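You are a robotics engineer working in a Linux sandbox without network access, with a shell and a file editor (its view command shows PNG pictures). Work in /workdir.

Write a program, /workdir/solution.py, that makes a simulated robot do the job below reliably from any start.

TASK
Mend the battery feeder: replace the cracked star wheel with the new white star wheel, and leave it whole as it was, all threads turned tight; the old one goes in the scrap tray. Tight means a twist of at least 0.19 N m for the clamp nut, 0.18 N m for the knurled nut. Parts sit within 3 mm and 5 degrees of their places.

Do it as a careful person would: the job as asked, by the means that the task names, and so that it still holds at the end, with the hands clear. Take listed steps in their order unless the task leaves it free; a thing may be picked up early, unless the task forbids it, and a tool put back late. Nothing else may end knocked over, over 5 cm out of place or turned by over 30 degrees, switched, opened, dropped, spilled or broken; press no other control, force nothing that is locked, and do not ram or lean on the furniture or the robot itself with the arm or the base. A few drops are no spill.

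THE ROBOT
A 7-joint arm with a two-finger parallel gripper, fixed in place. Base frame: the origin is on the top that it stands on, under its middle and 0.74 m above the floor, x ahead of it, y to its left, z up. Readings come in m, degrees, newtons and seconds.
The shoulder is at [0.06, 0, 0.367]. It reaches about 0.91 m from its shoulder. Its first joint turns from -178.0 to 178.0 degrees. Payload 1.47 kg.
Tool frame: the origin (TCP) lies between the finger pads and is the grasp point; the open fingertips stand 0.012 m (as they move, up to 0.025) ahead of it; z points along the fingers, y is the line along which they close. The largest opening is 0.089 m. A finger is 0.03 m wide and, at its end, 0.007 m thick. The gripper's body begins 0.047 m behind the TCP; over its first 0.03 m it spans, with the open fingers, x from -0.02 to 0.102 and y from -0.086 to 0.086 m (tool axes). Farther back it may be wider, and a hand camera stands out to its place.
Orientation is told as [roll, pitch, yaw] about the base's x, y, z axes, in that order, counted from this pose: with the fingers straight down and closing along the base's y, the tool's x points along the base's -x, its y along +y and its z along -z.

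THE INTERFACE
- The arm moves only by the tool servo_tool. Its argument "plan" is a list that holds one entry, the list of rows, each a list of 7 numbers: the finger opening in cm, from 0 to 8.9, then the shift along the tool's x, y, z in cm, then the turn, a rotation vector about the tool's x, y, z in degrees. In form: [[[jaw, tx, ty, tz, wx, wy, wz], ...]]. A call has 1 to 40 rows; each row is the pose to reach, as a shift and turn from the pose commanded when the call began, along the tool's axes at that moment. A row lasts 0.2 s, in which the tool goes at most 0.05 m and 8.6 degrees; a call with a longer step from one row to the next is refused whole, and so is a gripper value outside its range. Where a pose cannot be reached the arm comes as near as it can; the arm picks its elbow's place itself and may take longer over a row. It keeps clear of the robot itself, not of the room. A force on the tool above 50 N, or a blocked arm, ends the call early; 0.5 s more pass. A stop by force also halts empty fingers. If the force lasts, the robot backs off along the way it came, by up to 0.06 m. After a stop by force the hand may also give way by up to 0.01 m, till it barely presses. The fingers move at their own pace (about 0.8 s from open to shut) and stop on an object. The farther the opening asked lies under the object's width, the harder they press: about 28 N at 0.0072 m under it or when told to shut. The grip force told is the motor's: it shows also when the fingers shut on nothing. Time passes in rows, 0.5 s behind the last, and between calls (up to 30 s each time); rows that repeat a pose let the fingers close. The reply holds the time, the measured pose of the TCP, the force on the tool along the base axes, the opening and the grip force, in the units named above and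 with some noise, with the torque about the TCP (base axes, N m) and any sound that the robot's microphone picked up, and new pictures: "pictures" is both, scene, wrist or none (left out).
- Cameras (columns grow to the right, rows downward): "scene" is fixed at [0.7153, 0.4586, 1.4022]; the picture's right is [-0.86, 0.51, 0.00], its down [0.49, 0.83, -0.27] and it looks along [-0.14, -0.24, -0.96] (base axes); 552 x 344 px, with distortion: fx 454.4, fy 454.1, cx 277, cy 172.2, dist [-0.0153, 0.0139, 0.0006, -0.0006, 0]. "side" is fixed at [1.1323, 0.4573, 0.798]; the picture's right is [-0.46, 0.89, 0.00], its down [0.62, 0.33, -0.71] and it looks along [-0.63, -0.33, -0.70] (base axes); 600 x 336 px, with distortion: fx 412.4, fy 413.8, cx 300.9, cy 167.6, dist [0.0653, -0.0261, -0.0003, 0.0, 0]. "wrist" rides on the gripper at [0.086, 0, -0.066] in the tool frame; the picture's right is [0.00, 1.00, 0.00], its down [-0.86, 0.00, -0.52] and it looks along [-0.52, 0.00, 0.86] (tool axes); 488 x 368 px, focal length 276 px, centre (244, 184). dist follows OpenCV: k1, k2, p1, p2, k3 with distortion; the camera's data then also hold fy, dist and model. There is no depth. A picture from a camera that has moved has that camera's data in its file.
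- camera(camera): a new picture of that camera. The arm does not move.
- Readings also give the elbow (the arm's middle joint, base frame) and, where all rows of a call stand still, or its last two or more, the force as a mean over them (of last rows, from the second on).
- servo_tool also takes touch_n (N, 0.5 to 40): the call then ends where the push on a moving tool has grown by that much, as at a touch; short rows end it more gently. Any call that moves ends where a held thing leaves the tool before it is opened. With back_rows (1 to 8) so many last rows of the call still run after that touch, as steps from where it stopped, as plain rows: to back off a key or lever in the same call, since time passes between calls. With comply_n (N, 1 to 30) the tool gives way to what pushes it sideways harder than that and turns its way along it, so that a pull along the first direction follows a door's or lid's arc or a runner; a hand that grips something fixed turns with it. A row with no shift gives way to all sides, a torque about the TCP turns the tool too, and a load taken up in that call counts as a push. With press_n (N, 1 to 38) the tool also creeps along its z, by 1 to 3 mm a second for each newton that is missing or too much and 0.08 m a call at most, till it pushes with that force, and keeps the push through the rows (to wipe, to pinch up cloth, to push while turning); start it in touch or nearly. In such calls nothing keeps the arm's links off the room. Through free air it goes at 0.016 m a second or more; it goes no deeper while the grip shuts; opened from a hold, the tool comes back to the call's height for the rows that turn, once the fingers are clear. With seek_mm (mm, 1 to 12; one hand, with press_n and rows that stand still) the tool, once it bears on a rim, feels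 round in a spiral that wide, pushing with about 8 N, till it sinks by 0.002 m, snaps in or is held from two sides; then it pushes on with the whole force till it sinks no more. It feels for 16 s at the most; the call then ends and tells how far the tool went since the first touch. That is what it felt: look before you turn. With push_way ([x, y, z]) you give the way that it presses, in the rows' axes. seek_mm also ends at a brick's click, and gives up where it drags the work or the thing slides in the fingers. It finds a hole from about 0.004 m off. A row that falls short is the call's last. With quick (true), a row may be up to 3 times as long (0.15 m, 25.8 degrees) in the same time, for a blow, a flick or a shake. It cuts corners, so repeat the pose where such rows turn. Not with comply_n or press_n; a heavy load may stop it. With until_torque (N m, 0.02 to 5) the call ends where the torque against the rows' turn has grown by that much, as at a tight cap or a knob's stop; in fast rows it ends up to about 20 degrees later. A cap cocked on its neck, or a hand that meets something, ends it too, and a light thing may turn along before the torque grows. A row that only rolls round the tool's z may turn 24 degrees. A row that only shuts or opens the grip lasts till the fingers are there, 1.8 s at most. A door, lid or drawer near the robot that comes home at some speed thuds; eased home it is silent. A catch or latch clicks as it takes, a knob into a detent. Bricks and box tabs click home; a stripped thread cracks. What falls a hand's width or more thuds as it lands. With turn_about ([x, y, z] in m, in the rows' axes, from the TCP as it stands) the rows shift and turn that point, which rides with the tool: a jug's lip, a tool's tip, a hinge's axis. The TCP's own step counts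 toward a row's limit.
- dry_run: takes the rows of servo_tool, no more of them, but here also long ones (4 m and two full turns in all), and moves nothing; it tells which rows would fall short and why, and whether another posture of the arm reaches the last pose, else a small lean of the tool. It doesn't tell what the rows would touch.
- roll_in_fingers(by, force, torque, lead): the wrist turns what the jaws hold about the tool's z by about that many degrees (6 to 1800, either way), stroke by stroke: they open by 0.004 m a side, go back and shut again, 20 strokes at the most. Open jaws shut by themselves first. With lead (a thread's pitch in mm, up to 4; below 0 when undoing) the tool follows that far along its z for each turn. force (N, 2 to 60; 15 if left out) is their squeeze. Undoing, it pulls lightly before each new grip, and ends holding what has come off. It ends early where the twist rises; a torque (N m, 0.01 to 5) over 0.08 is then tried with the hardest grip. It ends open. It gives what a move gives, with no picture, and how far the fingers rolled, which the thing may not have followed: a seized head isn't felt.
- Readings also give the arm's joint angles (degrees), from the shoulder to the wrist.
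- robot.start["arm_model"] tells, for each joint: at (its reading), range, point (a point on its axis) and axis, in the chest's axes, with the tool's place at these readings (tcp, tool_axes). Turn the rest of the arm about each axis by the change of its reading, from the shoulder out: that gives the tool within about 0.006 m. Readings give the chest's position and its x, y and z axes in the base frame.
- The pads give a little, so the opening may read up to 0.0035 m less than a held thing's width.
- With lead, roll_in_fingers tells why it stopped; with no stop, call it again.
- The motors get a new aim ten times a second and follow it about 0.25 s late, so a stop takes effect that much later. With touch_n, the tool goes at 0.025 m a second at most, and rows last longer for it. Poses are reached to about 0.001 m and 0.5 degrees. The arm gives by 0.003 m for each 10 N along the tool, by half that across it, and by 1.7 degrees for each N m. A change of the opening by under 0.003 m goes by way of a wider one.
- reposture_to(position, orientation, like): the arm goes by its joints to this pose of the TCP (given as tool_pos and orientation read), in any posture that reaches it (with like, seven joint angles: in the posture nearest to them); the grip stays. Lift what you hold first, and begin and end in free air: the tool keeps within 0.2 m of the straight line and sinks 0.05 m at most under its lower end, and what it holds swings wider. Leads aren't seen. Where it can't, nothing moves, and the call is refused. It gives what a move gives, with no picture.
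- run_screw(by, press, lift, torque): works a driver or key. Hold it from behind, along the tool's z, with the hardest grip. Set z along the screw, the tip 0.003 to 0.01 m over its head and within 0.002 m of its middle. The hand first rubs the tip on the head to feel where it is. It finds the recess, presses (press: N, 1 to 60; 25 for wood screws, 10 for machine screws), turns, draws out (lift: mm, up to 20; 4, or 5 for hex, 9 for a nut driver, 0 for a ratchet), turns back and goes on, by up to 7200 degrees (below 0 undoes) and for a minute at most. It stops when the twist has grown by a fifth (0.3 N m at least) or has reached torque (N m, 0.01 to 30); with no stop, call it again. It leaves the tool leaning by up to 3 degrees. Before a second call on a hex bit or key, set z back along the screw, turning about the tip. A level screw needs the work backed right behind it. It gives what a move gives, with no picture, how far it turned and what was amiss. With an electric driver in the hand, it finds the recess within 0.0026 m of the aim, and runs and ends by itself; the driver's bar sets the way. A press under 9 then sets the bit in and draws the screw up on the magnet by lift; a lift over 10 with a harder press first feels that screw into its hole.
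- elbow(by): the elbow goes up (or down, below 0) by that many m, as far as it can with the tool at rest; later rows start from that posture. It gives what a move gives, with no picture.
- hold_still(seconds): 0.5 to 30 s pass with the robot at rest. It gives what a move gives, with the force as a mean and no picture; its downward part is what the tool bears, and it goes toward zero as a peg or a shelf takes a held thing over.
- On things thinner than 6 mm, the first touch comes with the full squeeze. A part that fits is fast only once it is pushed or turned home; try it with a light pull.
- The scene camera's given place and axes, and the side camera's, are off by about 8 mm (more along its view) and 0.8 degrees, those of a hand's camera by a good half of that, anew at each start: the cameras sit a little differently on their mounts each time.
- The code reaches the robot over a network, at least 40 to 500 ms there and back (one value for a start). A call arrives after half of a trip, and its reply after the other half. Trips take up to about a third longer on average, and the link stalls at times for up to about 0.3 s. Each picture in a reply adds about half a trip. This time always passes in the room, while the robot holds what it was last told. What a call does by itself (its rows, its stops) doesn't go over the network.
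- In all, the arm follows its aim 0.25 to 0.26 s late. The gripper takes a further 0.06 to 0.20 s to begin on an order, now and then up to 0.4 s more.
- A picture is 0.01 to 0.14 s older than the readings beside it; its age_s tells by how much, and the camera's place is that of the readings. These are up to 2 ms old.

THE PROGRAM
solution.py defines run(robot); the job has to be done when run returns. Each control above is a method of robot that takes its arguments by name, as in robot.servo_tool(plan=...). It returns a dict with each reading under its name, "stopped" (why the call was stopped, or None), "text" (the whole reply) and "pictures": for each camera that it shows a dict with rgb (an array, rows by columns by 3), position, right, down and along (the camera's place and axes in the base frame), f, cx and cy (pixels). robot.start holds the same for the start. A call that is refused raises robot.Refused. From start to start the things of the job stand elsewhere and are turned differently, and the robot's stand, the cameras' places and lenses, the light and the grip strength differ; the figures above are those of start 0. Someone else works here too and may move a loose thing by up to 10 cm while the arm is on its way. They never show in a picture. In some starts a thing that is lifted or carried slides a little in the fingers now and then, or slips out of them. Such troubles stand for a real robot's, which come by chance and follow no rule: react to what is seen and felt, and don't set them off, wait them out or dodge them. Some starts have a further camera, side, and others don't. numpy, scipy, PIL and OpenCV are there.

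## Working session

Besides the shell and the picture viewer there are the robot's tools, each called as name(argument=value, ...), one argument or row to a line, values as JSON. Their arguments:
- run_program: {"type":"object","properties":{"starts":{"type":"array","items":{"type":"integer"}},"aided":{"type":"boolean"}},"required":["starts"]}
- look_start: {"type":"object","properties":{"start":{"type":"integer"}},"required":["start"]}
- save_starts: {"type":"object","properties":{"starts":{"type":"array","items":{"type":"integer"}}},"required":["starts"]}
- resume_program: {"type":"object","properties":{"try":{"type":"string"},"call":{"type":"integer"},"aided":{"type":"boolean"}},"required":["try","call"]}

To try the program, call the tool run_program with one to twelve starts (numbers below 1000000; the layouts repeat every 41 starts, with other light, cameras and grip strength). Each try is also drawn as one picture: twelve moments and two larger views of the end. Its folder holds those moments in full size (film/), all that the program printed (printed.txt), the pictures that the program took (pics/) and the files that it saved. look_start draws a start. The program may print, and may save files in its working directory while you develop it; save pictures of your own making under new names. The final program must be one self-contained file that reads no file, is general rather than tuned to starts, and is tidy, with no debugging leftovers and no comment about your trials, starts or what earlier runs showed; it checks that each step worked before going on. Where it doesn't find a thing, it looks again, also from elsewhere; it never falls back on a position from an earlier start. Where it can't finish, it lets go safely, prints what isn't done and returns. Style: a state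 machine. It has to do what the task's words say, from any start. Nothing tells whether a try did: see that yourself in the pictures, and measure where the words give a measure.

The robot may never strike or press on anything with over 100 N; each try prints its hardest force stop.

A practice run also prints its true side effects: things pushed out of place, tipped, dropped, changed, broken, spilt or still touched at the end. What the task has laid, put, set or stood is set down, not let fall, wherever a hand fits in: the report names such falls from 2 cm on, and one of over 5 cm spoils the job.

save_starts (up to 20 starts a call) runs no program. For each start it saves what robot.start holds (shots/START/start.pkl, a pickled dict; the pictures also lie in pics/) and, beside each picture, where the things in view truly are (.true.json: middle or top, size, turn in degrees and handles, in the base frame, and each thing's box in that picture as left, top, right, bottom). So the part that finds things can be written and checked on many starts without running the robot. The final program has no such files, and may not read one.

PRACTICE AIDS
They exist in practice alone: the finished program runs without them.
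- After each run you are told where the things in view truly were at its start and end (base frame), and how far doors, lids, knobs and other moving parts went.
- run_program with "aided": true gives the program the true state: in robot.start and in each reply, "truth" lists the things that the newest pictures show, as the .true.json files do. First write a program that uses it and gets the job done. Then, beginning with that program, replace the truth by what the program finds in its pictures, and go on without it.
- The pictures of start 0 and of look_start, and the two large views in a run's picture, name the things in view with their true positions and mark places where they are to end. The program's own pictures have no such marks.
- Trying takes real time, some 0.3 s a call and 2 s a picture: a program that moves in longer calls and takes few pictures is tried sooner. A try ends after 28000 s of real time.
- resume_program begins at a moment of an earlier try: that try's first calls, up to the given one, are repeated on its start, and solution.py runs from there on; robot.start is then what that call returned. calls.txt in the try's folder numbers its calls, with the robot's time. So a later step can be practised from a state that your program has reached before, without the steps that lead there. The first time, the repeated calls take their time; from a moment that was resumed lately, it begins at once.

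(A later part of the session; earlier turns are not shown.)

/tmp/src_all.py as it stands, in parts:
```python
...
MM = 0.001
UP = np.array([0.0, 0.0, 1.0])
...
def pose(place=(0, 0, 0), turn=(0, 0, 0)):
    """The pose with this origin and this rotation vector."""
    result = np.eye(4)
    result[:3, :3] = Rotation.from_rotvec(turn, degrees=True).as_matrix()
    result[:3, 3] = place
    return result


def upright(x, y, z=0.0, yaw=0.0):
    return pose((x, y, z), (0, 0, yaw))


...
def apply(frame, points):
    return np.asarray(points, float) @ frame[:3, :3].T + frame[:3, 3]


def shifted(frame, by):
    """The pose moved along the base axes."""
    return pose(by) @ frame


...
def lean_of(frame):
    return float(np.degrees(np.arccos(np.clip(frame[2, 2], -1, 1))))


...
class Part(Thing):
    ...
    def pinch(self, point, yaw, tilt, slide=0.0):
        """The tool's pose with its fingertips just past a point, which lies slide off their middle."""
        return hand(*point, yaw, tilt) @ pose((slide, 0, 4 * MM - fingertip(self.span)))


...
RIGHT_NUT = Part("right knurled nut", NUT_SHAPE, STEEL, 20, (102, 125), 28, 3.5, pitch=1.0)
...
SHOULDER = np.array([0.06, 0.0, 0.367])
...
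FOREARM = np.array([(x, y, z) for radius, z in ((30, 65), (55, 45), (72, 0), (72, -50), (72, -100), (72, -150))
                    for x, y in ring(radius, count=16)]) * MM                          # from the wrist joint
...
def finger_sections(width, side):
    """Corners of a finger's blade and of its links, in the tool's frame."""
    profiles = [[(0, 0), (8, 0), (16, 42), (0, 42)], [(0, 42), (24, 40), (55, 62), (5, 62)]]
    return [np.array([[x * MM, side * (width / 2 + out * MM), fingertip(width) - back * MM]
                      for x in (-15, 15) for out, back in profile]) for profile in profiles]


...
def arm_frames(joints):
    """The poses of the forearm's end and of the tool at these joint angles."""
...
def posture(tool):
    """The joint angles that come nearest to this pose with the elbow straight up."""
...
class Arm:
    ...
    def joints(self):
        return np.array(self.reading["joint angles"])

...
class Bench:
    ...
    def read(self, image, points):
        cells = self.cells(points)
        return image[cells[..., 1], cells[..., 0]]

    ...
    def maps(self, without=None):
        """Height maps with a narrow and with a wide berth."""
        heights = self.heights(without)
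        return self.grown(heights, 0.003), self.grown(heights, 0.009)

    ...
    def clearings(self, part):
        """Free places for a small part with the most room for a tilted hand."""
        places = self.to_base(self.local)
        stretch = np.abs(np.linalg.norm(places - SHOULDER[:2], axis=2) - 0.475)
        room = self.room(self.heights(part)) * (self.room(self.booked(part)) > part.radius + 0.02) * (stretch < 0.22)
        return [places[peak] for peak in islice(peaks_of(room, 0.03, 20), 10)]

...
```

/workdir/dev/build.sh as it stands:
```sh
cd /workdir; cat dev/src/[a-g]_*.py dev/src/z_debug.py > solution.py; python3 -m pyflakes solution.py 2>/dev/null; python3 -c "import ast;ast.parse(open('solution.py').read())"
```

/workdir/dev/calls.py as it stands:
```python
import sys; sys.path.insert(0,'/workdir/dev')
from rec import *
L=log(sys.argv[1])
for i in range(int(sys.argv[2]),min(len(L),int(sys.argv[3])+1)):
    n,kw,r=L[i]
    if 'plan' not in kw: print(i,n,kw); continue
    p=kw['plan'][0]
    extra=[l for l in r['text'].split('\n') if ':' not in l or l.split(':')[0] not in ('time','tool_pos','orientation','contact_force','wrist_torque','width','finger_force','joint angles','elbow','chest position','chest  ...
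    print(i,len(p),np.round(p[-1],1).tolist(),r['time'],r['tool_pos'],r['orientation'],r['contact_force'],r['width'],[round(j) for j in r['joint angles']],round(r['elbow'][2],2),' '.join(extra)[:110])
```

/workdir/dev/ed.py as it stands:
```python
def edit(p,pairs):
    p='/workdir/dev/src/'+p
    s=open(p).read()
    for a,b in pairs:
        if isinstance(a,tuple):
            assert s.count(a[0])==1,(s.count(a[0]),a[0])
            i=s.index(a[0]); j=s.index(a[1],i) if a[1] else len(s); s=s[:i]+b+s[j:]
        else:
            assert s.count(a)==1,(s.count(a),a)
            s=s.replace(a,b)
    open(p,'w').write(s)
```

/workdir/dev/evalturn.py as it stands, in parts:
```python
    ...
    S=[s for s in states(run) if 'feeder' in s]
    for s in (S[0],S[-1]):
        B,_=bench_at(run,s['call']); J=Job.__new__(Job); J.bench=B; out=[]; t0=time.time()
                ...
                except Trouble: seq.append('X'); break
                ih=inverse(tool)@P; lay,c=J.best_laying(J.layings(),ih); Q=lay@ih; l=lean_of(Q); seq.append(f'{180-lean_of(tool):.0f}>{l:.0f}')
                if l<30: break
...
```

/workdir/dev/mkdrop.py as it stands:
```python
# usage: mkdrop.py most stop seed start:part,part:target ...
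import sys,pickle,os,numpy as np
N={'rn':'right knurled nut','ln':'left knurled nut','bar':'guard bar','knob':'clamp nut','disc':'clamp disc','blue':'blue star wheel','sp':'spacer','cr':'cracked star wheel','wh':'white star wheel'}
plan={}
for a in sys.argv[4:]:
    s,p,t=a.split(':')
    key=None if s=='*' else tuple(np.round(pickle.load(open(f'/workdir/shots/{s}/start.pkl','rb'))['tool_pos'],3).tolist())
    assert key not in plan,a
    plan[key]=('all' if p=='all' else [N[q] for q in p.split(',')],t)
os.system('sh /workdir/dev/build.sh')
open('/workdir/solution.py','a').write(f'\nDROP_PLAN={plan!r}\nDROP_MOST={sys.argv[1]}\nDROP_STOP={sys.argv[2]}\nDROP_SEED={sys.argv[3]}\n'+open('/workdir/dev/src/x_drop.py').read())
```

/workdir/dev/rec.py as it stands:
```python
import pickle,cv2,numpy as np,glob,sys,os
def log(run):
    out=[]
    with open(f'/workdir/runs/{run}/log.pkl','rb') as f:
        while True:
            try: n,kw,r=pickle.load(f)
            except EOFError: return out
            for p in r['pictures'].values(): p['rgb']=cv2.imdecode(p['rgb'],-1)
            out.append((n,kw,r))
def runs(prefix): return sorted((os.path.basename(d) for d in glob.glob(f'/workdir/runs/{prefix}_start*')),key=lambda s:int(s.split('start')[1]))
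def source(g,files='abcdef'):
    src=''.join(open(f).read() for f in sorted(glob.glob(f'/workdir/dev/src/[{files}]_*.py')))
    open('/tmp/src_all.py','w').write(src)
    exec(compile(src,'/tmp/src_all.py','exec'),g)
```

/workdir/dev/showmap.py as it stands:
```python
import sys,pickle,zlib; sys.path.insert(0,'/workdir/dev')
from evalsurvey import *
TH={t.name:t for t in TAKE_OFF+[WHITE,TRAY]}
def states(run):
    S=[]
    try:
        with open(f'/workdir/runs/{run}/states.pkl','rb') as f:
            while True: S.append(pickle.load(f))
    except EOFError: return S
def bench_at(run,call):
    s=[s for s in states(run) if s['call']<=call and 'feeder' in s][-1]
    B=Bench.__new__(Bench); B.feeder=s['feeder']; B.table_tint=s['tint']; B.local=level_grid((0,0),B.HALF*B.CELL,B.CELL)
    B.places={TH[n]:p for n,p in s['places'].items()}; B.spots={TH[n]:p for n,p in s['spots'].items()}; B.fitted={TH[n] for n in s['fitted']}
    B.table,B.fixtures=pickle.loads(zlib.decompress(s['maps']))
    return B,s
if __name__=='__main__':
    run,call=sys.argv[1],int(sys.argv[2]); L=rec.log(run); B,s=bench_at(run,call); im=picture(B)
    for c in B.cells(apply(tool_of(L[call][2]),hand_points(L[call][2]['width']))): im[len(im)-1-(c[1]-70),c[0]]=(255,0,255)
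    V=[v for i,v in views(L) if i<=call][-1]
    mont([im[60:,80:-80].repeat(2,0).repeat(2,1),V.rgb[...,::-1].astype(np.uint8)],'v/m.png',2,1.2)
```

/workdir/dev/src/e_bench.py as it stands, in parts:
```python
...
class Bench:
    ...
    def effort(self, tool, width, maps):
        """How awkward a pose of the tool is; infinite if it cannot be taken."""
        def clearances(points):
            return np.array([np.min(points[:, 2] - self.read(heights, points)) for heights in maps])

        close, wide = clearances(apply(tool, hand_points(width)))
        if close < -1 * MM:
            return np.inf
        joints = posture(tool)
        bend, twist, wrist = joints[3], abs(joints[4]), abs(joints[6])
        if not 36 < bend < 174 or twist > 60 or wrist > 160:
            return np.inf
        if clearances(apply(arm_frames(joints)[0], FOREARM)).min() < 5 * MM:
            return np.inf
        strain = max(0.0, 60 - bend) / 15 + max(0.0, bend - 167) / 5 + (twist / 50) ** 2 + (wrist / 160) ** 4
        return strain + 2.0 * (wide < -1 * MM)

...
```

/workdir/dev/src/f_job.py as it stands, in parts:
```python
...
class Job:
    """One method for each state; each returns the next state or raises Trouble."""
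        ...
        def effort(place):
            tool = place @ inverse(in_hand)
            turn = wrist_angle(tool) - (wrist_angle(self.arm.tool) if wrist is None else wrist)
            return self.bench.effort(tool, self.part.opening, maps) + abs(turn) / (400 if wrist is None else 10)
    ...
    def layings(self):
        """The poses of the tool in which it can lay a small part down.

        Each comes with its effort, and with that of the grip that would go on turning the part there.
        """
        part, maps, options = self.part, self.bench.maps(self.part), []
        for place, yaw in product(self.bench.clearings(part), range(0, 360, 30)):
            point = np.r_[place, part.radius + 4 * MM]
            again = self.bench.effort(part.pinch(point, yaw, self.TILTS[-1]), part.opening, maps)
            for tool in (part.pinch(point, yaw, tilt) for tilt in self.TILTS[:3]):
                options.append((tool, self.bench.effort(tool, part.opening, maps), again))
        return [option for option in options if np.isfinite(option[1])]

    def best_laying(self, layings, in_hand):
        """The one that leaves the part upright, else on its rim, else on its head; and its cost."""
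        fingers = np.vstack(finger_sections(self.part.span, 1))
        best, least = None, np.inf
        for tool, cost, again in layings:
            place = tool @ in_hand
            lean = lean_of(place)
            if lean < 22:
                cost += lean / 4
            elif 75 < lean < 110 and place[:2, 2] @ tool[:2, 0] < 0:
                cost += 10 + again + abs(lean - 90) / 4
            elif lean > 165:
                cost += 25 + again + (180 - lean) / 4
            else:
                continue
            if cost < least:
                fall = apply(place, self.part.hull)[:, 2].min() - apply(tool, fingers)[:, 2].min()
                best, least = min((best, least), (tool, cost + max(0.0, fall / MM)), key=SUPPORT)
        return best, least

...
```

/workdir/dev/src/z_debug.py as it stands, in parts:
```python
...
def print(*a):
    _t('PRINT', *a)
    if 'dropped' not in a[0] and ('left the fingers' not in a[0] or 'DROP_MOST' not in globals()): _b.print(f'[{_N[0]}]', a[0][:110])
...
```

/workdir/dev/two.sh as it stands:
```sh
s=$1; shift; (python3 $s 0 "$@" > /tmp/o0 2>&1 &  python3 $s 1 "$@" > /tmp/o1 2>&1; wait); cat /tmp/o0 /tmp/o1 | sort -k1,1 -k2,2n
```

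```bash
cd /workdir && sed -i 's/cost += 25 + again + (180 - lean) \/ 4/cost += 40 + again + (180 - lean) \/ 4/; s/cost += 10 + again + abs(lean - 90) \/ 4/cost += 15 + again + abs(lean - 90) \/ 4/' dev/src/f_job.py && python3 - <<'EOF'
s=open('/workdir/dev/evalturn.py').read()
s=s.replace("seq.append(f'{180-lean_of(tool):.0f}>{l:.0f}')","fall=apply(Q,part.hull)[:,2].min()-apply(lay,np.vstack(finger_sections(part.span,1)))[:,2].min(); seq.append(f'{180-lean_of(tool):.0f}>{l:.0f}/{fall*1000:.0f}')").replace("(S[0],S[-1])","(S[-1],)")
open('/workdir/dev/evalturn.py','w').write(s)
EOF
sh dev/two.sh dev/evalturn.py
```

```text
021_start23 240 ['0>180/-2 45>105/2 45>15/-0', '0>180/-4 45>105/-3 45>15/-4', '0>90/-15 45>15/-1'] 10 27
021_start30 310 ['45>105/2 45>15/-0', '0>180/-4 45>105/-2 45>15/-4', '0>90/-15 45>15/-1'] 10 33
021_start31 317 ['0>180/-2 45>105/2 45>15/-0', '0>180/-4 45>105/-3 45>15/-4', '45>15/-1'] 10 32
021_start33 306 ['0>180/-2 0>180/-2 0>180/-2 0>180/-2', '45>105/-2 45>15/-4', '0>90/-15 45>15/-1'] 10 35
021_start34 72 ['0>180/-2 45>105/2 45>15/2', '45>105/-2 45>15/-4', '0>90/-15 0>90/-15 45>15/-1'] 10 33
021_start37 316 ['45>105/2 45>15/-0', '0>180/-4 45>105/-2 45>15/-4', '0>90/-15 45>15/-1'] 10 30
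021_start39 318 ['0>180/-2 0>180/-2 0>180/-2 0>180/-2', '0>180/-4 0>180/-4 0>180/-4 0>180/-4', '0>90/-15 45>15/-1'] 10 53
021_start43 302 ['0>180/-2 45>105/2 45>15/-0', '45>105/-2 45>15/-4', '0>90/-15 45>15/-1'] 10 32
022_start0 102 ['0>180/-2 45>105/2 0>90/-10 45>15/-0', '0>180/-4 45>105/-1 45>15/-4', '0>90/-15 45>15/-1'] 10 30
022_start1 1314 ['45>105/2 45>15/-0', '45>105/-3 0>90/-14 45>15/-4', '0>90/-15 0>90/-15 45>15/-1'] 10 33
022_start3 321 ['0>180/-2 0>180/-2 0>180/-2 0>180/-2', '45>105/-2 0>90/-14 45>15/-4', '0>90/-15 45>15/-1'] 10 31
022_start5 570 ['0>180/-2 0>180/-2 0>180/-2 0>180/-2', '0>180/-4 0>180/-4 0>180/-4 0>180/-4', '0>90/-15 45>15/-1'] 10 33
```

```bash
cd /workdir && cat > /tmp/t.py <<'EOF'
import sys,time; sys.path.insert(0,'/workdir/dev')
from showmap import *
for run,call in (('021_start39',318),('022_start5',570)):
    B,_=bench_at(run,call); J=Job.__new__(Job); J.bench=B; part=J.part=RIGHT_NUT; B.places.pop(part,None); maps=B.maps(part)
    for c in B.clearings(part):
        ag=[B.effort(part.pinch(np.r_[c,0.018],y,45),part.opening,maps) for y in range(0,360,30)]
        P=upright(*c,0.0183)@pose(turn=(180,0,0)); core=apply(P,(0,0,part.middle[2]+part.shape[0].foot/3))
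        real=[min(B.effort(shifted(part.pinch(core,y,45,s*MM),-2.5*MM*UP),part.opening,maps) for s in range(-12,13,4)) for y in range(0,360,30)]
        lay=[B.effort(part.pinch(np.r_[c,0.018],y,-30),part.opening,maps) for y in range(0,360,30)]
        f=lambda a:''.join('.' if not np.isfinite(x) else str(min(9,int(x))) for x in a)
        print(np.round(c,2),round(np.linalg.norm(c-SHOULDER[:2]),2),f(ag),f(real),f(lay))
EOF
python3 /tmp/t.py
```

```text
[ 0.04 -0.31] 0.31 ............ ............ 100000....1.
[ 0.08 -0.35] 0.36 ............ ............ 1000001...1.
[-0.02 -0.25] 0.26 ............ ............ 000001......
[ 0.58 -0.41] 0.66 .....0...... .....0...... 100........1
[0.32 0.18] 0.32 ............ ............ ........201.
[-0.07 -0.22] 0.26 ............ ............ 00000.......
[ 0.4  -0.24] 0.41 ......1.1... ......0.1... ..0.20......
[ 0.55 -0.35] 0.61 .....0..1... .....0..1... .300........
[0.31 0.12] 0.27 ............ ............ ........00..
[ 0.55 -0.46] 0.68 ..1.00...... ..1.00...... 10......01.1
[-0.02 -0.25] 0.26 ............ ............ 000001......
[ 0.03 -0.29] 0.29 ............ ............ 100000....1.
[ 0.54 -0.43] 0.64 ............ ............ .20....2..1.
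[-0.07 -0.22] 0.26 ............ ............ 00000.......
[0.27 0.23] 0.31 ............ ............ .........00.
[ 0.5  -0.54] 0.69 ..1......... ..1......... ........0...
[ 0.61 -0.42] 0.69 .......1.... .......1.... 10..........
[-0.13 -0.2 ] 0.28 ............ ............ .0000.......
[-0.2  -0.13] 0.29 ............ ............ 000.......10
[0.26 0.17] 0.26 ............ ............ .........01.
```

```bash
cd /workdir && cat > /tmp/t.py <<'EOF'
import sys,time; sys.path.insert(0,'/workdir/dev')
from showmap import *
B,_=bench_at('021_start39',318)
for reach in (0.3,0.4,0.5,0.6,0.7):
  for tilt in (45,-30):
    row=[]
    for w in range(0,181,30):
        t=RIGHT_NUT.pinch(np.r_[0.06+reach,0,0.018],-180-w,tilt); j=posture(t); F,T=arm_frames(j)
        row.append(f"{j[3]:4.0f}{j[4]:4.0f}{j[5]:4.0f}{j[6]:5.0f}{apply(F,FOREARM)[:,2].min()*1000:4.0f}|")
    print(reach,tilt,''.join(row))
L=rec.log('022_start5'); print([(j['range']) for j in L[0][2]['arm_model']['joints']] if 'joints' in L[0][2]['arm_model'] else L[0][2]['arm_model'])
EOF
python3 /tmp/t.py
```

```text
0.3 45  164  -0-100   -0  83| 164  44 -69   44  98| 154  83 -45  173 195| 141 -56  48  170 192| 129 -32  57  168 189| 120 -15  64  172 189| 116  -0  67  180 189|
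0.3 -30  133  -0  47   -0 217| 135  15  45    9 217| 141  34  39   16 216| 149  60  33   16 218| 154 -76 -30  153 146| 169 -31 -52  147 146| 171  -0 -68  180 142|
0.4 45  156  -0 -77   -0  82| 151  42 -60   23  86| 139  84 -44  161 189| 124 -54  53  159 186| 108 -31  66  160 186|  94 -14  77  168 189|  89  -0  81  180 191|
0.4 -30  109  -0  59   -0 216| 113  13  56   13 215| 121  29  47   24 213| 132  52  37   30 212| 141 -83 -28   36 211| 153 -36 -38  164 144| 158  -0 -47  180 141|
0.5 45  142  -0 -59   -0  83| 133  45 -49    8  86| 122 -83  43  150 182| 104 -51  58  148 181|  81 -30  77  152 185|  55 -15  95  163 188|  37  -0 106  180 191|
0.5 -30   79  -0  74   -0 217|  84  12  69   17 216|  97  26  58   31 212| 111  44  43   42 207| 122  70  28   44 206| 132 -51 -27 -175 144| 141  -0 -31  180 146|
0.6 45  124  -0 -43    0  88| 110  56 -38  -11  85| 101 -74  44  138 176|  76 -47  66  136 176|  23 -30 100  138 181|  23 -16 110  158 200|  23  -0 114  180 207|
0.6 -30   23  -0 100   -0 223|  23  12  98   23 218|  61  23  73   40 208|  85  37  52   53 203| 102  56  32   62 196| 107  77  14   65 194| 120  -0 -17 -180 142|
0.7 45  101  -0 -28    0  83|  72 -84  31  -47 100|  73 -64  47  120 164|  23 -42  83  117 167|  23 -31 100  136 195|  23 -17 111  157 212|  23  -0 115  180 218|
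0.7 -30   23  -0 101   -0 232|  23  12  98   24 228|  23  22  90   47 216|  31  30  73   69 194|  73  43  40   80 186|  85  51  18   94 177|  95  -0  -3 -180 140|
{'at': [-101.03, 1.78, -0.18, 102.2, 0.0, 76.03, 78.8], 'range': [[-175.0, 175.0], [-116.0, 118.0], [-175.0, 175.0], [-3.0, 181.0], [-175.0, 175.0], [-95.0, 178.0], [-175.0, 175.0]], 'point': [[0.06, 0.0, 0.0], [0.06, 0.0, 0.0], [0.0583, -0.0089, 0.2929], [0.0481, -0.0604, 0.2913], [-0.0202, -0.4048, 0.2837], [-0.0202, -0.4048, 0.2837], [-0.035, -0.4793, 0.1867]], 'axis': [[0.0, 0.0, 1.0], [0.9815, -0.1913, 0.0], [-0.0059, -0.0305, 0.9995], [0.9809, -0.1944, -0.0001], [-0.1887, -0.9519, -0.2415], [0.9809, -0.1944, -0.0001], [-0.0001, 0.0001, -1.0]], 'slides': [False, False, False, False, False, False, False], 'tcp': [-0.035, -0.4793, 0.0369], 'tool_axes': [[-1.0, 0.0001, 0.0001], [0.0001, 1.0, 0.0001], [-0.0001, 0.0001, -1.0]]}
```

```bash
cd /workdir && cat > /tmp/e.py <<'EOF'
import sys; sys.path.insert(0,'/workdir/dev')
from ed import edit
edit('f_job.py',[
("options.append((tool, self.bench.effort(tool, part.opening, maps), again))","options.append((tool, self.bench.effort(tool, part.opening, maps), min(again, 15)))"),
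("cost += 40 + again + (180 - lean) / 4","cost += 50 + again + (180 - lean) / 4"),
])
edit('e_bench.py',[
("if not 36 < bend < 174 or twist > 60 or wrist > 160:","if not 36 < bend < 174 or twist > 80 or joints[5] < -88 or wrist > 169:"),
("""        return strain + 2.0 * (wide < -1 * MM)""","""        return strain + max(0.0, twist - 60) / 5 + max(0.0, wrist - 160) / 2 + 2.0 * (wide < -1 * MM)"""),
])
EOF
python3 /tmp/e.py; sh dev/two.sh dev/evalturn.py
```

```text
021_start23 240 ['0>180/-2 45>105/2 45>15/-0', '0>180/-4 45>105/-3 45>15/-4', '0>90/-15 45>15/-1'] 10 24
021_start30 310 ['45>105/2 45>15/-0', '45>105/-1 45>15/-4', '0>90/-15 45>15/-1'] 10 24
021_start31 317 ['45>105/2 45>15/-0', '45>105/-3 45>15/-4', '45>15/-1'] 10 19
021_start33 306 ['45>105/2 45>15/-0', '45>105/-2 45>15/-4', '0>90/-15 45>15/-1'] 10 22
021_start34 72 ['45>105/2 45>15/-0', '45>105/-2 45>15/-4', '0>90/-15 45>15/-1'] 10 22
021_start37 316 ['45>105/2 45>15/-0', '45>105/-2 45>15/-6', '0>90/-15 45>15/-1'] 10 22
021_start39 318 ['45>105/2 45>15/-0', '45>105/-3 45>15/-4', '45>15/-1'] 10 22
021_start43 302 ['45>105/2 45>15/4', '45>105/-2 45>15/-4', '0>90/-15 45>15/-1'] 10 30
022_start0 102 ['0>180/-2 45>105/2 45>15/-0', '45>105/-3 45>15/-4', '45>15/-1'] 10 28
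022_start1 1314 ['45>105/2 0>90/-10 45>15/-0', '45>105/-3 45>15/-2', '45>15/-1'] 10 30
022_start3 321 ['45>105/2 45>15/-0', '45>105/-2 45>15/-4', '0>90/-15 45>15/-1'] 10 28
022_start5 570 ['45>105/2 0>90/-10 45>15/-0', '45>105/-3 45>15/-4', '0>90/-15 45>15/-1'] 10 22
```

```bash
cd /workdir && ls shots | tr '\n' ' ' && python3 dev/mkdrop.py 99 1 0 '*:all:table tray' '6:bar,knob,disc,blue,sp,cr:table tray' '7:bar,knob,disc,blue,sp,cr:table tray' '8:knob,disc,blue,sp,cr:table tray' && python3 -c "import solution"
```

```text
0 1 10 11 12 13 14 15 16 17 18 19 2 20 21 22 23 24 25 26 27 28 29 3 30 31 32 33 34 35 36 37 38 39 4 5 6 7 8 9 
```

run_program(
  starts=[3,5,4,6,7,8],
  aided=true,
)

```text
start 3: the program ran to its end; ended at 1937 s after 894 calls; force stops 1, the hardest at 50 N; side effects: feeder guard on the floor; feeder worn was dropped, not set down; picture: runs/023_start3/film.png
truly, at the start (base frame, m): star wheel middle [0.246, -0.054, 0.011], turned -72.0 degrees; star wheel middle [0.516, -0.191, 0.069], turned 135.0 degrees; clamp disc middle [0.516, -0.191, 0.085], turned 135.0 degrees; guard bar middle [0.516, -0.191, 0.12], turned 135.0 degrees; knurled nut middle [0.588, -0.263, 0.134], turned 135.0 degrees; knurled nut middle [0.444, -0.119, 0.134], turned 135.0 degrees; cracked star wheel middle [0.516, -0.191, 0.031], turned 135.0 degrees; scrap tray top [0.665, -0.452, 0.004], turned 135.0 degrees; leaflet middle [0.308, -0.45, 0.133], turned 131.0 degrees
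truly, at the end (base frame, m): star wheel middle [0.246, -0.054, 0.011], turned -72.0 degrees; spacer ring middle [0.305, -0.26, 0.008], turned 93.0 degrees; star wheel middle [0.397, 0.012, 0.011], turned -149.0 degrees; clamp disc middle [0.429, -0.267, 0.005], turned 120.0 degrees; clamp nut middle [0.232, 0.293, 0.011], turned -66.0 degrees; knurled nut middle [0.343, 0.168, 0.01], turned 15.0 degrees; cracked star wheel middle [0.624, -0.325, 0.041], turned -168.0 degrees; scrap tray top [0.665, -0.453, 0.004], turned 135.0 degrees
[191] Trouble: the hand has no room to grip the left knurled nut.
[213] Trouble: the hand has no room to grip the guard bar.
[650] Trouble: the left knurled nut is not to be seen.
[653] Trouble: the arm was stopped: the force on the tool passed its limit at 50 N (the readings are from after the 
[889] Trouble: the left knurled nut is not to be seen.
[894] Not done: the cracked star wheel is not in the scrap tray; the white star wheel is not in place; the spacer is

start 5: the program ran to its end; ended at 1281 s after 468 calls; force stops 0; side effects: none; picture: runs/023_start5/film.png
truly, at the start (base frame, m): star wheel middle [0.618, -0.546, 0.011], turned -12.0 degrees; star wheel middle [0.332, -0.446, 0.069], turned -45.0 degrees; clamp disc middle [0.332, -0.446, 0.085], turned -45.0 degrees; guard bar middle [0.332, -0.446, 0.12], turned -45.0 degrees; knurled nut middle [0.26, -0.373, 0.134], turned -45.0 degrees; knurled nut middle [0.404, -0.518, 0.134], turned -45.0 degrees; cracked star wheel middle [0.332, -0.446, 0.031], turned -45.0 degrees; scrap tray top [0.184, -0.184, 0.004], turned -45.0 degrees
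truly, at the end (base frame, m): star wheel middle [0.618, -0.546, 0.011], turned -12.0 degrees; spacer ring middle [0.467, -0.412, 0.008], turned -39.0 degrees; star wheel middle [0.102, -0.379, 0.011], turned -64.0 degrees; clamp disc middle [0.419, -0.371, 0.005], turned -4.0 degrees; guard bar middle [0.228, -0.603, 0.005], turned -68.0 degrees; clamp nut middle [0.047, -0.28, 0.011], turned -139.0 degrees; knurled nut middle [0.313, -0.275, 0.01], turned 174.0 degrees; knurled nut middle [0.438, -0.545, 0.013], turned -125.0 degrees; cracked star wheel middle [0.358, -0.265, 0.013], turned -44.0 degrees; scrap tray top [0.184, -0.184, 0.004], turned -45.0 degrees; leaflet middle [0.487, -0.161, 0.133], turned -41.0 degrees
[74] Trouble: the hand has no room to grip the right knurled nut.
[342] Trouble: the hand has no room to grip the right knurled nut.
[353] Trouble: the hand has no room to grip the right knurled nut.
[366] Trouble: the arm was stopped: stopped in row 5: the force on the tool changed by as much as was asked; the com
[376] Trouble: the hand has no room to grip the right knurled nut.
[385] Trouble: the hand has no room to grip the right knurled nut.
[394] Trouble: the hand has no room to grip the right knurled nut.
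[403] Trouble: the hand has no room to grip the right knurled nut.
[412] Trouble: the hand has no room to grip the right knurled nut.
[421] Trouble: the hand has no room to grip the right knurled nut.
[430] Trouble: the hand has no room to grip the right knurled nut.
[439] Trouble: the hand has no room to grip the right knurled nut.
[452] Trouble: the arm was stopped: stopped in row 5: the force on the tool changed by as much as was asked; the com
[462] Trouble: the hand has no room to grip the right knurled nut.
[467] Not done: the cracked star wheel is not in the scrap tray; the white star wheel is not in place; the spacer is

start 4: the program ran to its end; ended at 1356 s after 532 calls; force stops 0; side effects: feeder knob on the floor; feeder guard on the floor; feeder worn was dropped, not set down; picture: runs/023_start4/film.png
truly, at the start (base frame, m): star wheel middle [0.22, 0.245, 0.011], turned 56.0 degrees; star wheel middle [0.261, 0.516, 0.069], turned -135.0 degrees; clamp disc middle [0.261, 0.516, 0.085], turned -135.0 degrees; guard bar middle [0.261, 0.516, 0.12], turned -135.0 degrees; knurled nut middle [0.334, 0.588, 0.134], turned -135.0 degrees; knurled nut middle [0.189, 0.444, 0.134], turned -135.0 degrees; cracked star wheel middle [0.261, 0.516, 0.031], turned -135.0 degrees; scrap tray top [0.523, 0.665, 0.004], turned -135.0 degrees
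truly, at the end (base frame, m): star wheel middle [0.22, 0.245, 0.011], turned 56.0 degrees; spacer ring middle [0.152, 0.54, 0.008], turned -28.0 degrees; star wheel middle [0.408, 0.412, 0.011], turned -141.0 degrees; clamp disc middle [0.291, 0.351, 0.005], turned -170.0 degrees; guard bar middle [-0.539, 1.223, -0.735], turned 162.0 degrees; knurled nut middle [0.43, 0.529, 0.01], turned 42.0 degrees; knurled nut middle [0.146, 0.376, 0.01], turned 79.0 degrees; cracked star wheel middle [0.455, 0.659, 0.027], turned 1.0 degrees; scrap tray top [0.525, 0.666, 0.004], turned -136.0 degrees; scrap tray middle [0.525, 0.666, 0.018], turned -136.0 degrees; leaflet middle [0.544, 0.288, 0.133], turned -136.0 degrees
[189] Trouble: the guard bar is not to be seen.
[319] Trouble: the clamp nut is not to be seen.
[527] Trouble: the clamp nut is not to be seen.
[532] Not done: the cracked star wheel is not in the scrap tray; the white star wheel is not in place; the spacer is

start 6: the program ran to its end; ended at 617 s after 297 calls; force stops 0; side effects: none; picture: runs/023_start6/film.png
truly, at the start (base frame, m): star wheel middle [0.025, 0.398, 0.011], turned -116.0 degrees; star wheel middle [0.191, 0.587, 0.069], turned -135.0 degrees; clamp disc middle [0.191, 0.587, 0.085], turned -135.0 degrees; guard bar middle [0.191, 0.587, 0.12], turned -135.0 degrees; knurled nut middle [0.263, 0.659, 0.134], turned -135.0 degrees; knurled nut middle [0.119, 0.515, 0.134], turned -135.0 degrees; cracked star wheel middle [0.191, 0.587, 0.031], turned -135.0 degrees; scrap tray top [0.452, 0.736, 0.004], turned -135.0 degrees; leaflet middle [0.381, 0.269, 0.133], turned -144.0 degrees
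truly, at the end (base frame, m): star wheel middle [0.024, 0.398, 0.011], turned -116.0 degrees; star wheel middle [0.191, 0.587, 0.069], turned -135.0 degrees; clamp disc middle [0.19, 0.587, 0.085], turned -135.0 degrees; guard bar middle [0.153, 0.623, 0.07], turned -134.0 degrees; clamp nut middle [-0.112, 0.322, 0.011], turned -46.0 degrees; knurled nut middle [0.438, 0.553, 0.01], turned -3.0 degrees; knurled nut middle [0.14, 0.38, 0.01], turned -154.0 degrees; cracked star wheel middle [0.191, 0.587, 0.031], turned -135.0 degrees; scrap tray top [0.452, 0.736, 0.004], turned -135.0 degrees
[149] Trouble: the guard bar is not to be seen.
[203] Trouble: it found no way there; nothing moved.
[206] Trouble: it found no way there; nothing moved.
[209] Trouble: it found no way there; nothing moved.
[212] Trouble: it found no way there; nothing moved.
[215] Trouble: it found no way there; nothing moved.
[218] Trouble: it found no way there; nothing moved.
[221] Trouble: it found no way there; nothing moved.
[224] Trouble: it found no way there; nothing moved.
[227] Trouble: it found no way there; nothing moved.
[230] Trouble: it found no way there; nothing moved.
[233] Trouble: it found no way there; nothing moved.
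[236] Trouble: it found no way there; nothing moved.
[239] Trouble: it found no way there; nothing moved.
[242] Trouble: it found no way there; nothing moved.
[245] Trouble: it found no way there; nothing moved.
[252] Not done: the cracked star wheel is not in the scrap tray; the white star wheel is not in place; the clamp nut

start 7: the program ran to its end; ended at 740 s after 323 calls; force stops 0; side effects: none; picture: runs/023_start7/film.png
truly, at the start (base frame, m): star wheel middle [0.376, 0.077, 0.011], turned -128.0 degrees; star wheel middle [0.55, 0.23, 0.069], turned 180.0 degrees; clamp disc middle [0.55, 0.23, 0.085], turned 180.0 degrees; guard bar middle [0.55, 0.23, 0.12], turned 180.0 degrees; knurled nut middle [0.652, 0.23, 0.134], turned 180.0 degrees; knurled nut middle [0.448, 0.23, 0.134], turned 180.0 degrees; cracked star wheel middle [0.55, 0.23, 0.031], turned 180.0 degrees; scrap tray top [0.84, 0.15, 0.004], turned 180.0 degrees; leaflet middle [0.556, -0.147, 0.133], turned 179.0 degrees
truly, at the end (base frame, m): star wheel middle [0.376, 0.077, 0.011], turned -128.0 degrees; star wheel middle [0.522, 0.037, 0.011], turned 168.0 degrees; clamp disc middle [0.605, 0.111, 0.005], turned 170.0 degrees; guard bar middle [0.55, 0.371, 0.005], turned 179.0 degrees; clamp nut middle [0.341, 0.22, 0.011], turned 155.0 degrees; knurled nut middle [0.701, 0.028, 0.01], turned -53.0 degrees; knurled nut middle [0.375, 0.363, 0.01], turned -13.0 degrees; cracked star wheel middle [0.844, 0.15, 0.015], turned -105.0 degrees; scrap tray top [0.84, 0.15, 0.004], turned 180.0 degrees; scrap tray middle [0.84, 0.15, 0.018], turned 180.0 degrees; leaflet middle [0.556, -0.147, 0.133], turned 179.0 degrees

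start 8: the program ran to its end; ended at 796 s after 378 calls; force stops 0; side effects: feeder washer on the floor; feeder worn was dropped, not set down; picture: runs/023_start8/film.png
truly, at the start (base frame, m): star wheel middle [0.039, 0.375, 0.011], turned -19.0 degrees; star wheel middle [0.191, 0.587, 0.069], turned -135.0 degrees; clamp disc middle [0.191, 0.587, 0.085], turned -135.0 degrees; guard bar middle [0.191, 0.587, 0.12], turned -135.0 degrees; knurled nut middle [0.263, 0.659, 0.134], turned -135.0 degrees; knurled nut middle [0.119, 0.515, 0.134], turned -135.0 degrees; cracked star wheel middle [0.191, 0.587, 0.031], turned -135.0 degrees; scrap tray top [0.452, 0.736, 0.004], turned -135.0 degrees
truly, at the end (base frame, m): star wheel middle [0.039, 0.375, 0.011], turned -19.0 degrees; spacer ring middle [0.376, 0.59, 0.008], turned 122.0 degrees; star wheel middle [-0.05, 0.533, 0.011], turned -105.0 degrees; guard bar middle [0.261, 0.462, 0.005], turned -135.0 degrees; clamp nut middle [0.095, 0.534, 0.032], turned 1.0 degrees; knurled nut middle [0.146, 0.337, 0.01], turned 14.0 degrees; knurled nut middle [0.052, 0.481, 0.01], turned 14.0 degrees; cracked star wheel middle [0.445, 0.718, 0.015], turned -163.0 degrees; scrap tray top [0.452, 0.736, 0.004], turned -135.0 degrees; leaflet middle [0.451, 0.417, 0.133], turned -139.0 degrees; scrap tray middle [0.452, 0.736, 0.018], turned -135.0 degrees
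[164] Trouble: the hand has no room to grip the clamp nut.
[219] Trouble: the clamp disc is not to be seen.
[373] Trouble: the clamp disc is not to be seen.
[378] Not done: the cracked star wheel is not in the scrap tray; the white star wheel is not in place; the spacer is
```

```bash
cd /workdir && cat > dev/tr.sh <<'EOF'
# tr.sh RUN from to : condensed trace
awk -v a=$2 -v b=$3 '{n=substr($1,2)+0; if (n>=a && n<=b) print}' runs/$1/trace.txt | grep -v '  held\|  feeder_in\|  feel_down\|resists_pull\|None feeder frame\|PRINT dropped\|has left the\|RECOVER\|  sound\|  seated' | sed 's/ [0-9]*s\]/]/; s/knurled //; s/star wheel//; s/ near \[[^]]*\]//; s/\.[0-9]\([],]\)/\1/g' | cut -c1-150
EOF
sh dev/tr.sh 023_start3 40 660; echo; sh dev/tr.sh 023_start6 100 210
```

```text
[49] PUT_DOWN right nut table
[53] DROPPED right nut at [156, 43, 184] y-18.9 l179.6
[55] SEARCH right nut table
[63]   locate right nut [313, -18, 23] y178.8 l152.8 feeder frame [264, 22, 23] y43.8 l152.8 sup 0.89
[63]   TRUTH [([0.309, -0.02, 0.015], 153)]
[63] RETRIEVE right nut table
[63]   plan_turn [315, -18, 32] y7.1 l150.0
[71] LAY_DOWN right nut table
[77] SEARCH right nut table
[83]   locate right nut [501, 23, 18] y174.2 l178.2 feeder frame [161, -140, 18] y39.2 l178.2 sup 0.80
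[83]   TRUTH [([0.501, 0.023, 0.01], 180)]
[83] RETRIEVE right nut table
[83]   plan_turn [494, 22, 29] y0.9 l135.0
[93] LAY_DOWN right nut table
[99] SEARCH right nut table
[106]   locate right nut [509, 24, 7] y4.2 l56.5 feeder frame [157, -147, 7] y-130.8 l56.5 sup 0.63
[106]   TRUTH [([0.502, 0.024, 0.012], 55)]
[106] RETRIEVE right nut table
[106]   plan_turn [489, 24, 31] y1.0 l150.0
[115] LAY_DOWN right nut table
[121] SEARCH right nut table
[128]   locate right nut [342, 168, 0] y-4.9 l2.8 feeder frame [376, -130, 0] y-139.9 l2.8 sup 0.82
[128]   TRUTH [([0.343, 0.168, 0.01], 0)]
[128] UNSCREW left nut table
[159] PUT_DOWN left nut table
[164] DROPPED left nut at [-151, -38, 182] y14.7 l179.9
[166] SEARCH left nut table
[191]   locate left nut [610, -327, 11] y40.9 l84.7 feeder frame [-162, 30, 11] y-94.1 l84.7 sup 0.69
[191]   TRUTH [([0.616, -0.333, 0.013], 90)]
[191] RETRIEVE left nut table
[191] PRINT Trouble: the hand has no room to grip the left nut.
[193] PICK_UP guard bar table
[201] PUT_DOWN guard bar table
[205] DROPPED guard bar at [-2, -69, 180] y-179.9 l172.3
[207] SEARCH guard bar table
[213]   locate guard bar [563, -150, 65] y136.2 l2.5 feeder frame [-5, -61, 65] y1.2 l2.5 sup 0.85
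[213]   TRUTH [([0.563, -0.151, 0.07], 2)]
[213] RETRIEVE guard bar table
[213] PRINT Trouble: the hand has no room to grip the guard bar.
[215] UNSCREW clamp nut table
[241] PUT_DOWN clamp nut table
[246] DROPPED clamp nut at [-29, 50, 148] y26.4 l179.9
[248] SEARCH clamp nut table
[261]   locate clamp nut [463, -445, 5] y0.9 l43.6 feeder frame [-142, 218, 5] y-134.1 l43.6 sup 0.84
[261]   TRUTH [([0.47, -0.445, 0.014], 43)]
[261] RETRIEVE clamp nut table
[261]   plan_turn [482, -442, 33] y-170.8 l150.0
[270] LAY_DOWN clamp nut table
[276] SEARCH clamp nut table
[282]   locate clamp nut [231, 292, -0] y-6.1 l2.0 feeder frame [543, -139, -0] y-141.1 l2.0 sup 0.86
[282]   TRUTH [([0.232, 0.293, 0.011], 0)]
[282] PICK_UP clamp disc table
[292] PUT_DOWN clamp disc table
[296] DROPPED clamp disc at [-2, 142, 140] y126.5 l179.7
[298] SEARCH clamp disc table
[306]   locate clamp disc [429, -266, -0] y-0.0 l1.3 feeder frame [7, 115, -0] y-135.0 l1.3 sup 0.84
[306]   TRUTH [([0.429, -0.267, 0.005], 0)]
[306] PICK_UP blue  table
[316] PUT_DOWN blue  table
[320] DROPPED blue  at [178, -66, 192] y128.7 l179.7
[322] SEARCH blue  table
[334]   locate blue  [451, -49, 12] y34.4 l11.4 feeder frame [145, -53, 12] y-100.6 l11.4 sup 0.73
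[334]   TRUTH [([0.45, -0.049, 0.023], 11)]
[334] RETRIEVE blue  table
[344] PUT_DOWN blue  table
[353]   spot blue  [397, 13, 0] y30.7 l0.0 sup 0.83
[353] PICK_UP spacer table
[364] PUT_DOWN spacer table
[368] DROPPED spacer at [51, 89, 144] y-109.0 l179.5
[370] SEARCH spacer table
[383]   locate spacer [304, -259, -0] y-0.0 l1.3 feeder frame [100, 199, -0] y-135.0 l1.3 sup 0.78
[383]   TRUTH [([0.305, -0.26, 0.008], 0)]
[386]   spot scrap tray [664, -453, 0] y135.5 l0.0 sup 0.65
[386] PICK_UP cracked  tray
[395] PUT_DOWN cracked  tray
[399] DROPPED cracked  at [-186, 18, 195] y135.4 l172.9
[401] SEARCH cracked  tray
[650] PRINT Trouble: the left nut is not to be seen.
[651] SEARCH left nut tray
[653]   stop: the force on the tool passed its limit at 50 N (the readings [0.0805, -0.3853, 0.3313] [-0, -0, 0] 0.03
[653] PRINT Trouble: the arm was stopped: the force on the tool passed its limit at 50 N (the readings are from after the stop); the commanded pose is
[654] SEARCH left nut tray

[107] PUT_DOWN guard bar table
[111] DROPPED guard bar at [3, -48, 179] y179.8 l172.1
[113] SEARCH guard bar table
[149] PRINT Trouble: the guard bar is not to be seen.
[150] UNSCREW clamp nut table
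[176] PUT_DOWN clamp nut table
[181] DROPPED clamp nut at [138, 144, 146] y-159.8 l178.6
[183] SEARCH clamp nut table
[191]   locate clamp nut [85, 404, 5] y-3.0 l44.0 feeder frame [203, 53, 5] y132.0 l44.0 sup 0.84
[191]   TRUTH [([0.085, 0.413, 0.014], 44)]
[191] RETRIEVE clamp nut table
[191]   plan_turn [85, 414, 35] y-76.1 l180.0
[200] LAY_DOWN clamp nut table
[203] PRINT Trouble: it found no way there; nothing moved.
[204] PUT_DOWN clamp nut table
[204] LAY_DOWN clamp nut table
[206] PRINT Trouble: it found no way there; nothing moved.
[207] PUT_DOWN clamp nut table
[207] LAY_DOWN clamp nut table
[209] PRINT Trouble: it found no way there; nothing moved.
[210] PUT_DOWN clamp nut table
[210] LAY_DOWN clamp nut table
```

```bash
cd /workdir && python3 dev/calls.py 023_start3 645 654 | cut -c1-330; python3 dev/calls.py 023_start6 198 204 | cut -c1-330; python3 dev/showmap.py 023_start3 653
```

```text
645 reposture_to {'position': [0.009502759367671379, -0.29571951015873255, 0.19310197898104076], 'orientation': [0.0, 0.0, -69.69039502691955], 'like': [-99.69039502691952, -19.663639390670664, 0.0, 161.34782491692965, 1.2477399863668664e-15, 38.31581447374103, 150.00000000000003]}
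646 2 [8.9, -0.0, -0.0, 2.4, 0.1, 0.1, 0.2] 1375.5 [0.01, -0.2958, 0.1696] [-0.1, 0.2, -70.0] [0.3, 0.3, 0.2] 0.089 [-98, -15, -2, 162, -1, 33, 151] 0.66 
647 2 [8.9, 0.0, 0.0, 0.0, 0.0, 0.0, 0.0] 1376.6 [0.0101, -0.2957, 0.1697] [-0.1, 0.2, -70.0] [0.2, 0.5, -0.3] 0.089 [-98, -15, -2, 162, -1, 33, 151] 0.66 
648 2 [8.9, 0.0, -0.0, -3.2, -0.0, -0.0, 0.0] 1377.6 [0.0097, -0.2963, 0.2022] [-0.1, 0.1, -70.0] [-0.6, -0.6, 0.0] 0.089 [-98, -21, -2, 161, -1, 40, 151] 0.66 
649 reposture_to {'position': [-0.027156699654267633, -0.2870604635009422, 0.22891499999999998], 'orientation': [0.0, 0.0, -16.889229870812752], 'like': [-106.88922987081276, -25.439368148528246, 0.0, 158.72745219630062, 2.180801327312092e-15, 46.71191595222765, 90.00000000000003]}
650 2 [8.9, 0.0, 0.0, 0.0, 0.0, 0.0, 0.0] 1380.6 [-0.0269, -0.2865, 0.229] [-0.4, 0.1, -17.0] [1.8, 3.2, 0.1] 0.0884 [-106, -26, -1, 159, -1, 46, 91] 0.65 
651 1 [4.2, 0.0, 0.0, 0.0, 0.0, 0.0, 0.0] 1386.3 [-0.0273, -0.2875, 0.2289] [-0.1, -0.1, -16.8] [0.0, 0.5, -0.8] 0.0418 [-105, -26, -2, 159, -1, 46, 90] 0.66 
652 3 [4.2, -0.0, -0.0, -6.7, -0.0, -0.0, -0.0] 1387.7 [-0.0273, -0.2867, 0.2957] [-0.2, -0.1, -16.8] [-0.2, 0.6, 0.0] 0.0418 [-105, -33, -2, 152, -1, 61, 91] 0.64 
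653 reposture_to {'position': [0.596054475745954, -0.31539052550639873, 0.2932319901959494], 'orientation': [0.0, 0.0, 59.52934441475555], 'like': [-30.470655585244494, 31.597312589373665, 0.0, 79.1777882116266, 0.0, 69.22489919899972, 89.99999999999996]}
654 1 [4.2, 0.0, 0.0, 0.0, 0.0, 0.0, 0.0] 1389.9 [0.0795, -0.3841, 0.3312] [-1.2, 0.3, 0.8] [0.1, 0.2, 0.0] 0.0418 [-86, -17, -1, 134, -1, 62, 93] 0.66 stops so far: 1, the hardest at 50 N
198 2 [5.0, -0.0, -0.0, 0.0, 0.0, 0.0, 0.2] 506.7 [0.0851, 0.414, 0.036] [0.0, 0.0, 104.0] [0.4, 0.5, -1.3] 0.0495 [90, 29, -3, 138, 6, 13, 158] 0.6 
199 1 [0.0, 0.0, 0.0, 0.0, 0.0, 0.0, 0.0] 508.0 [0.0851, 0.414, 0.036] [0.0, 0.0, 104.1] [0.0, 0.1, 0.8] 0.0371 [90, 29, -3, 138, 6, 13, 158] 0.6 
200 7 [0.0, 0.0, 0.0, -2.5, 0.0, 0.0, 0.0] 510.1 [0.0866, 0.4146, 0.06] [0.0, 0.0, 104.0] [-0.3, 1.0, -0.3] 0.0371 [91, 24, -4, 139, 5, 17, 159] 0.61 
201 3 [0.0, 0.0, 0.0, -4.4, 0.0, 0.0, -0.0] 512.8 [0.0858, 0.4131, 0.1054] [0.0, 0.1, 104.1] [-0.7, -0.4, 0.1] 0.0371 [92, 16, -5, 141, 3, 24, 160] 0.64 
202 reposture_to {'position': [-0.027165916165937748, 0.3842945722448325, 0.09592524759083004], 'orientation': [14.878553803344406, -2.4121856036505935, -158.1767070266323], 'like': [105.39503014065184, 21.493247599285866, -2.55, 130.6323581817221, 1.3997488151709154, 42.97277534611903, 79.60983069854935]}
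203 reposture_to {'position': [-0.07573733452524249, 0.35798157131459074, 0.09755447349828811], 'orientation': [15.054552434930816, -17.053695921472887, -111.25664321243956], 'like': [111.04503014065185, 24.393247599285864, -0.2, 125.53235818172212, -0.10025118482908452, 52.67277534611903, 39.90983069854934]}
204 7 [0.0, -0.7, 0.6, -2.3, -0.0, 0.0, 0.0] 519.7 [-0.0764, 0.3579, 0.1231] [14.9, -17.2, -111.2] [0.5, 0.5, 0.4] 0.0371 [108, 21, 3, 126, -1, 56, 41] 0.62 
```

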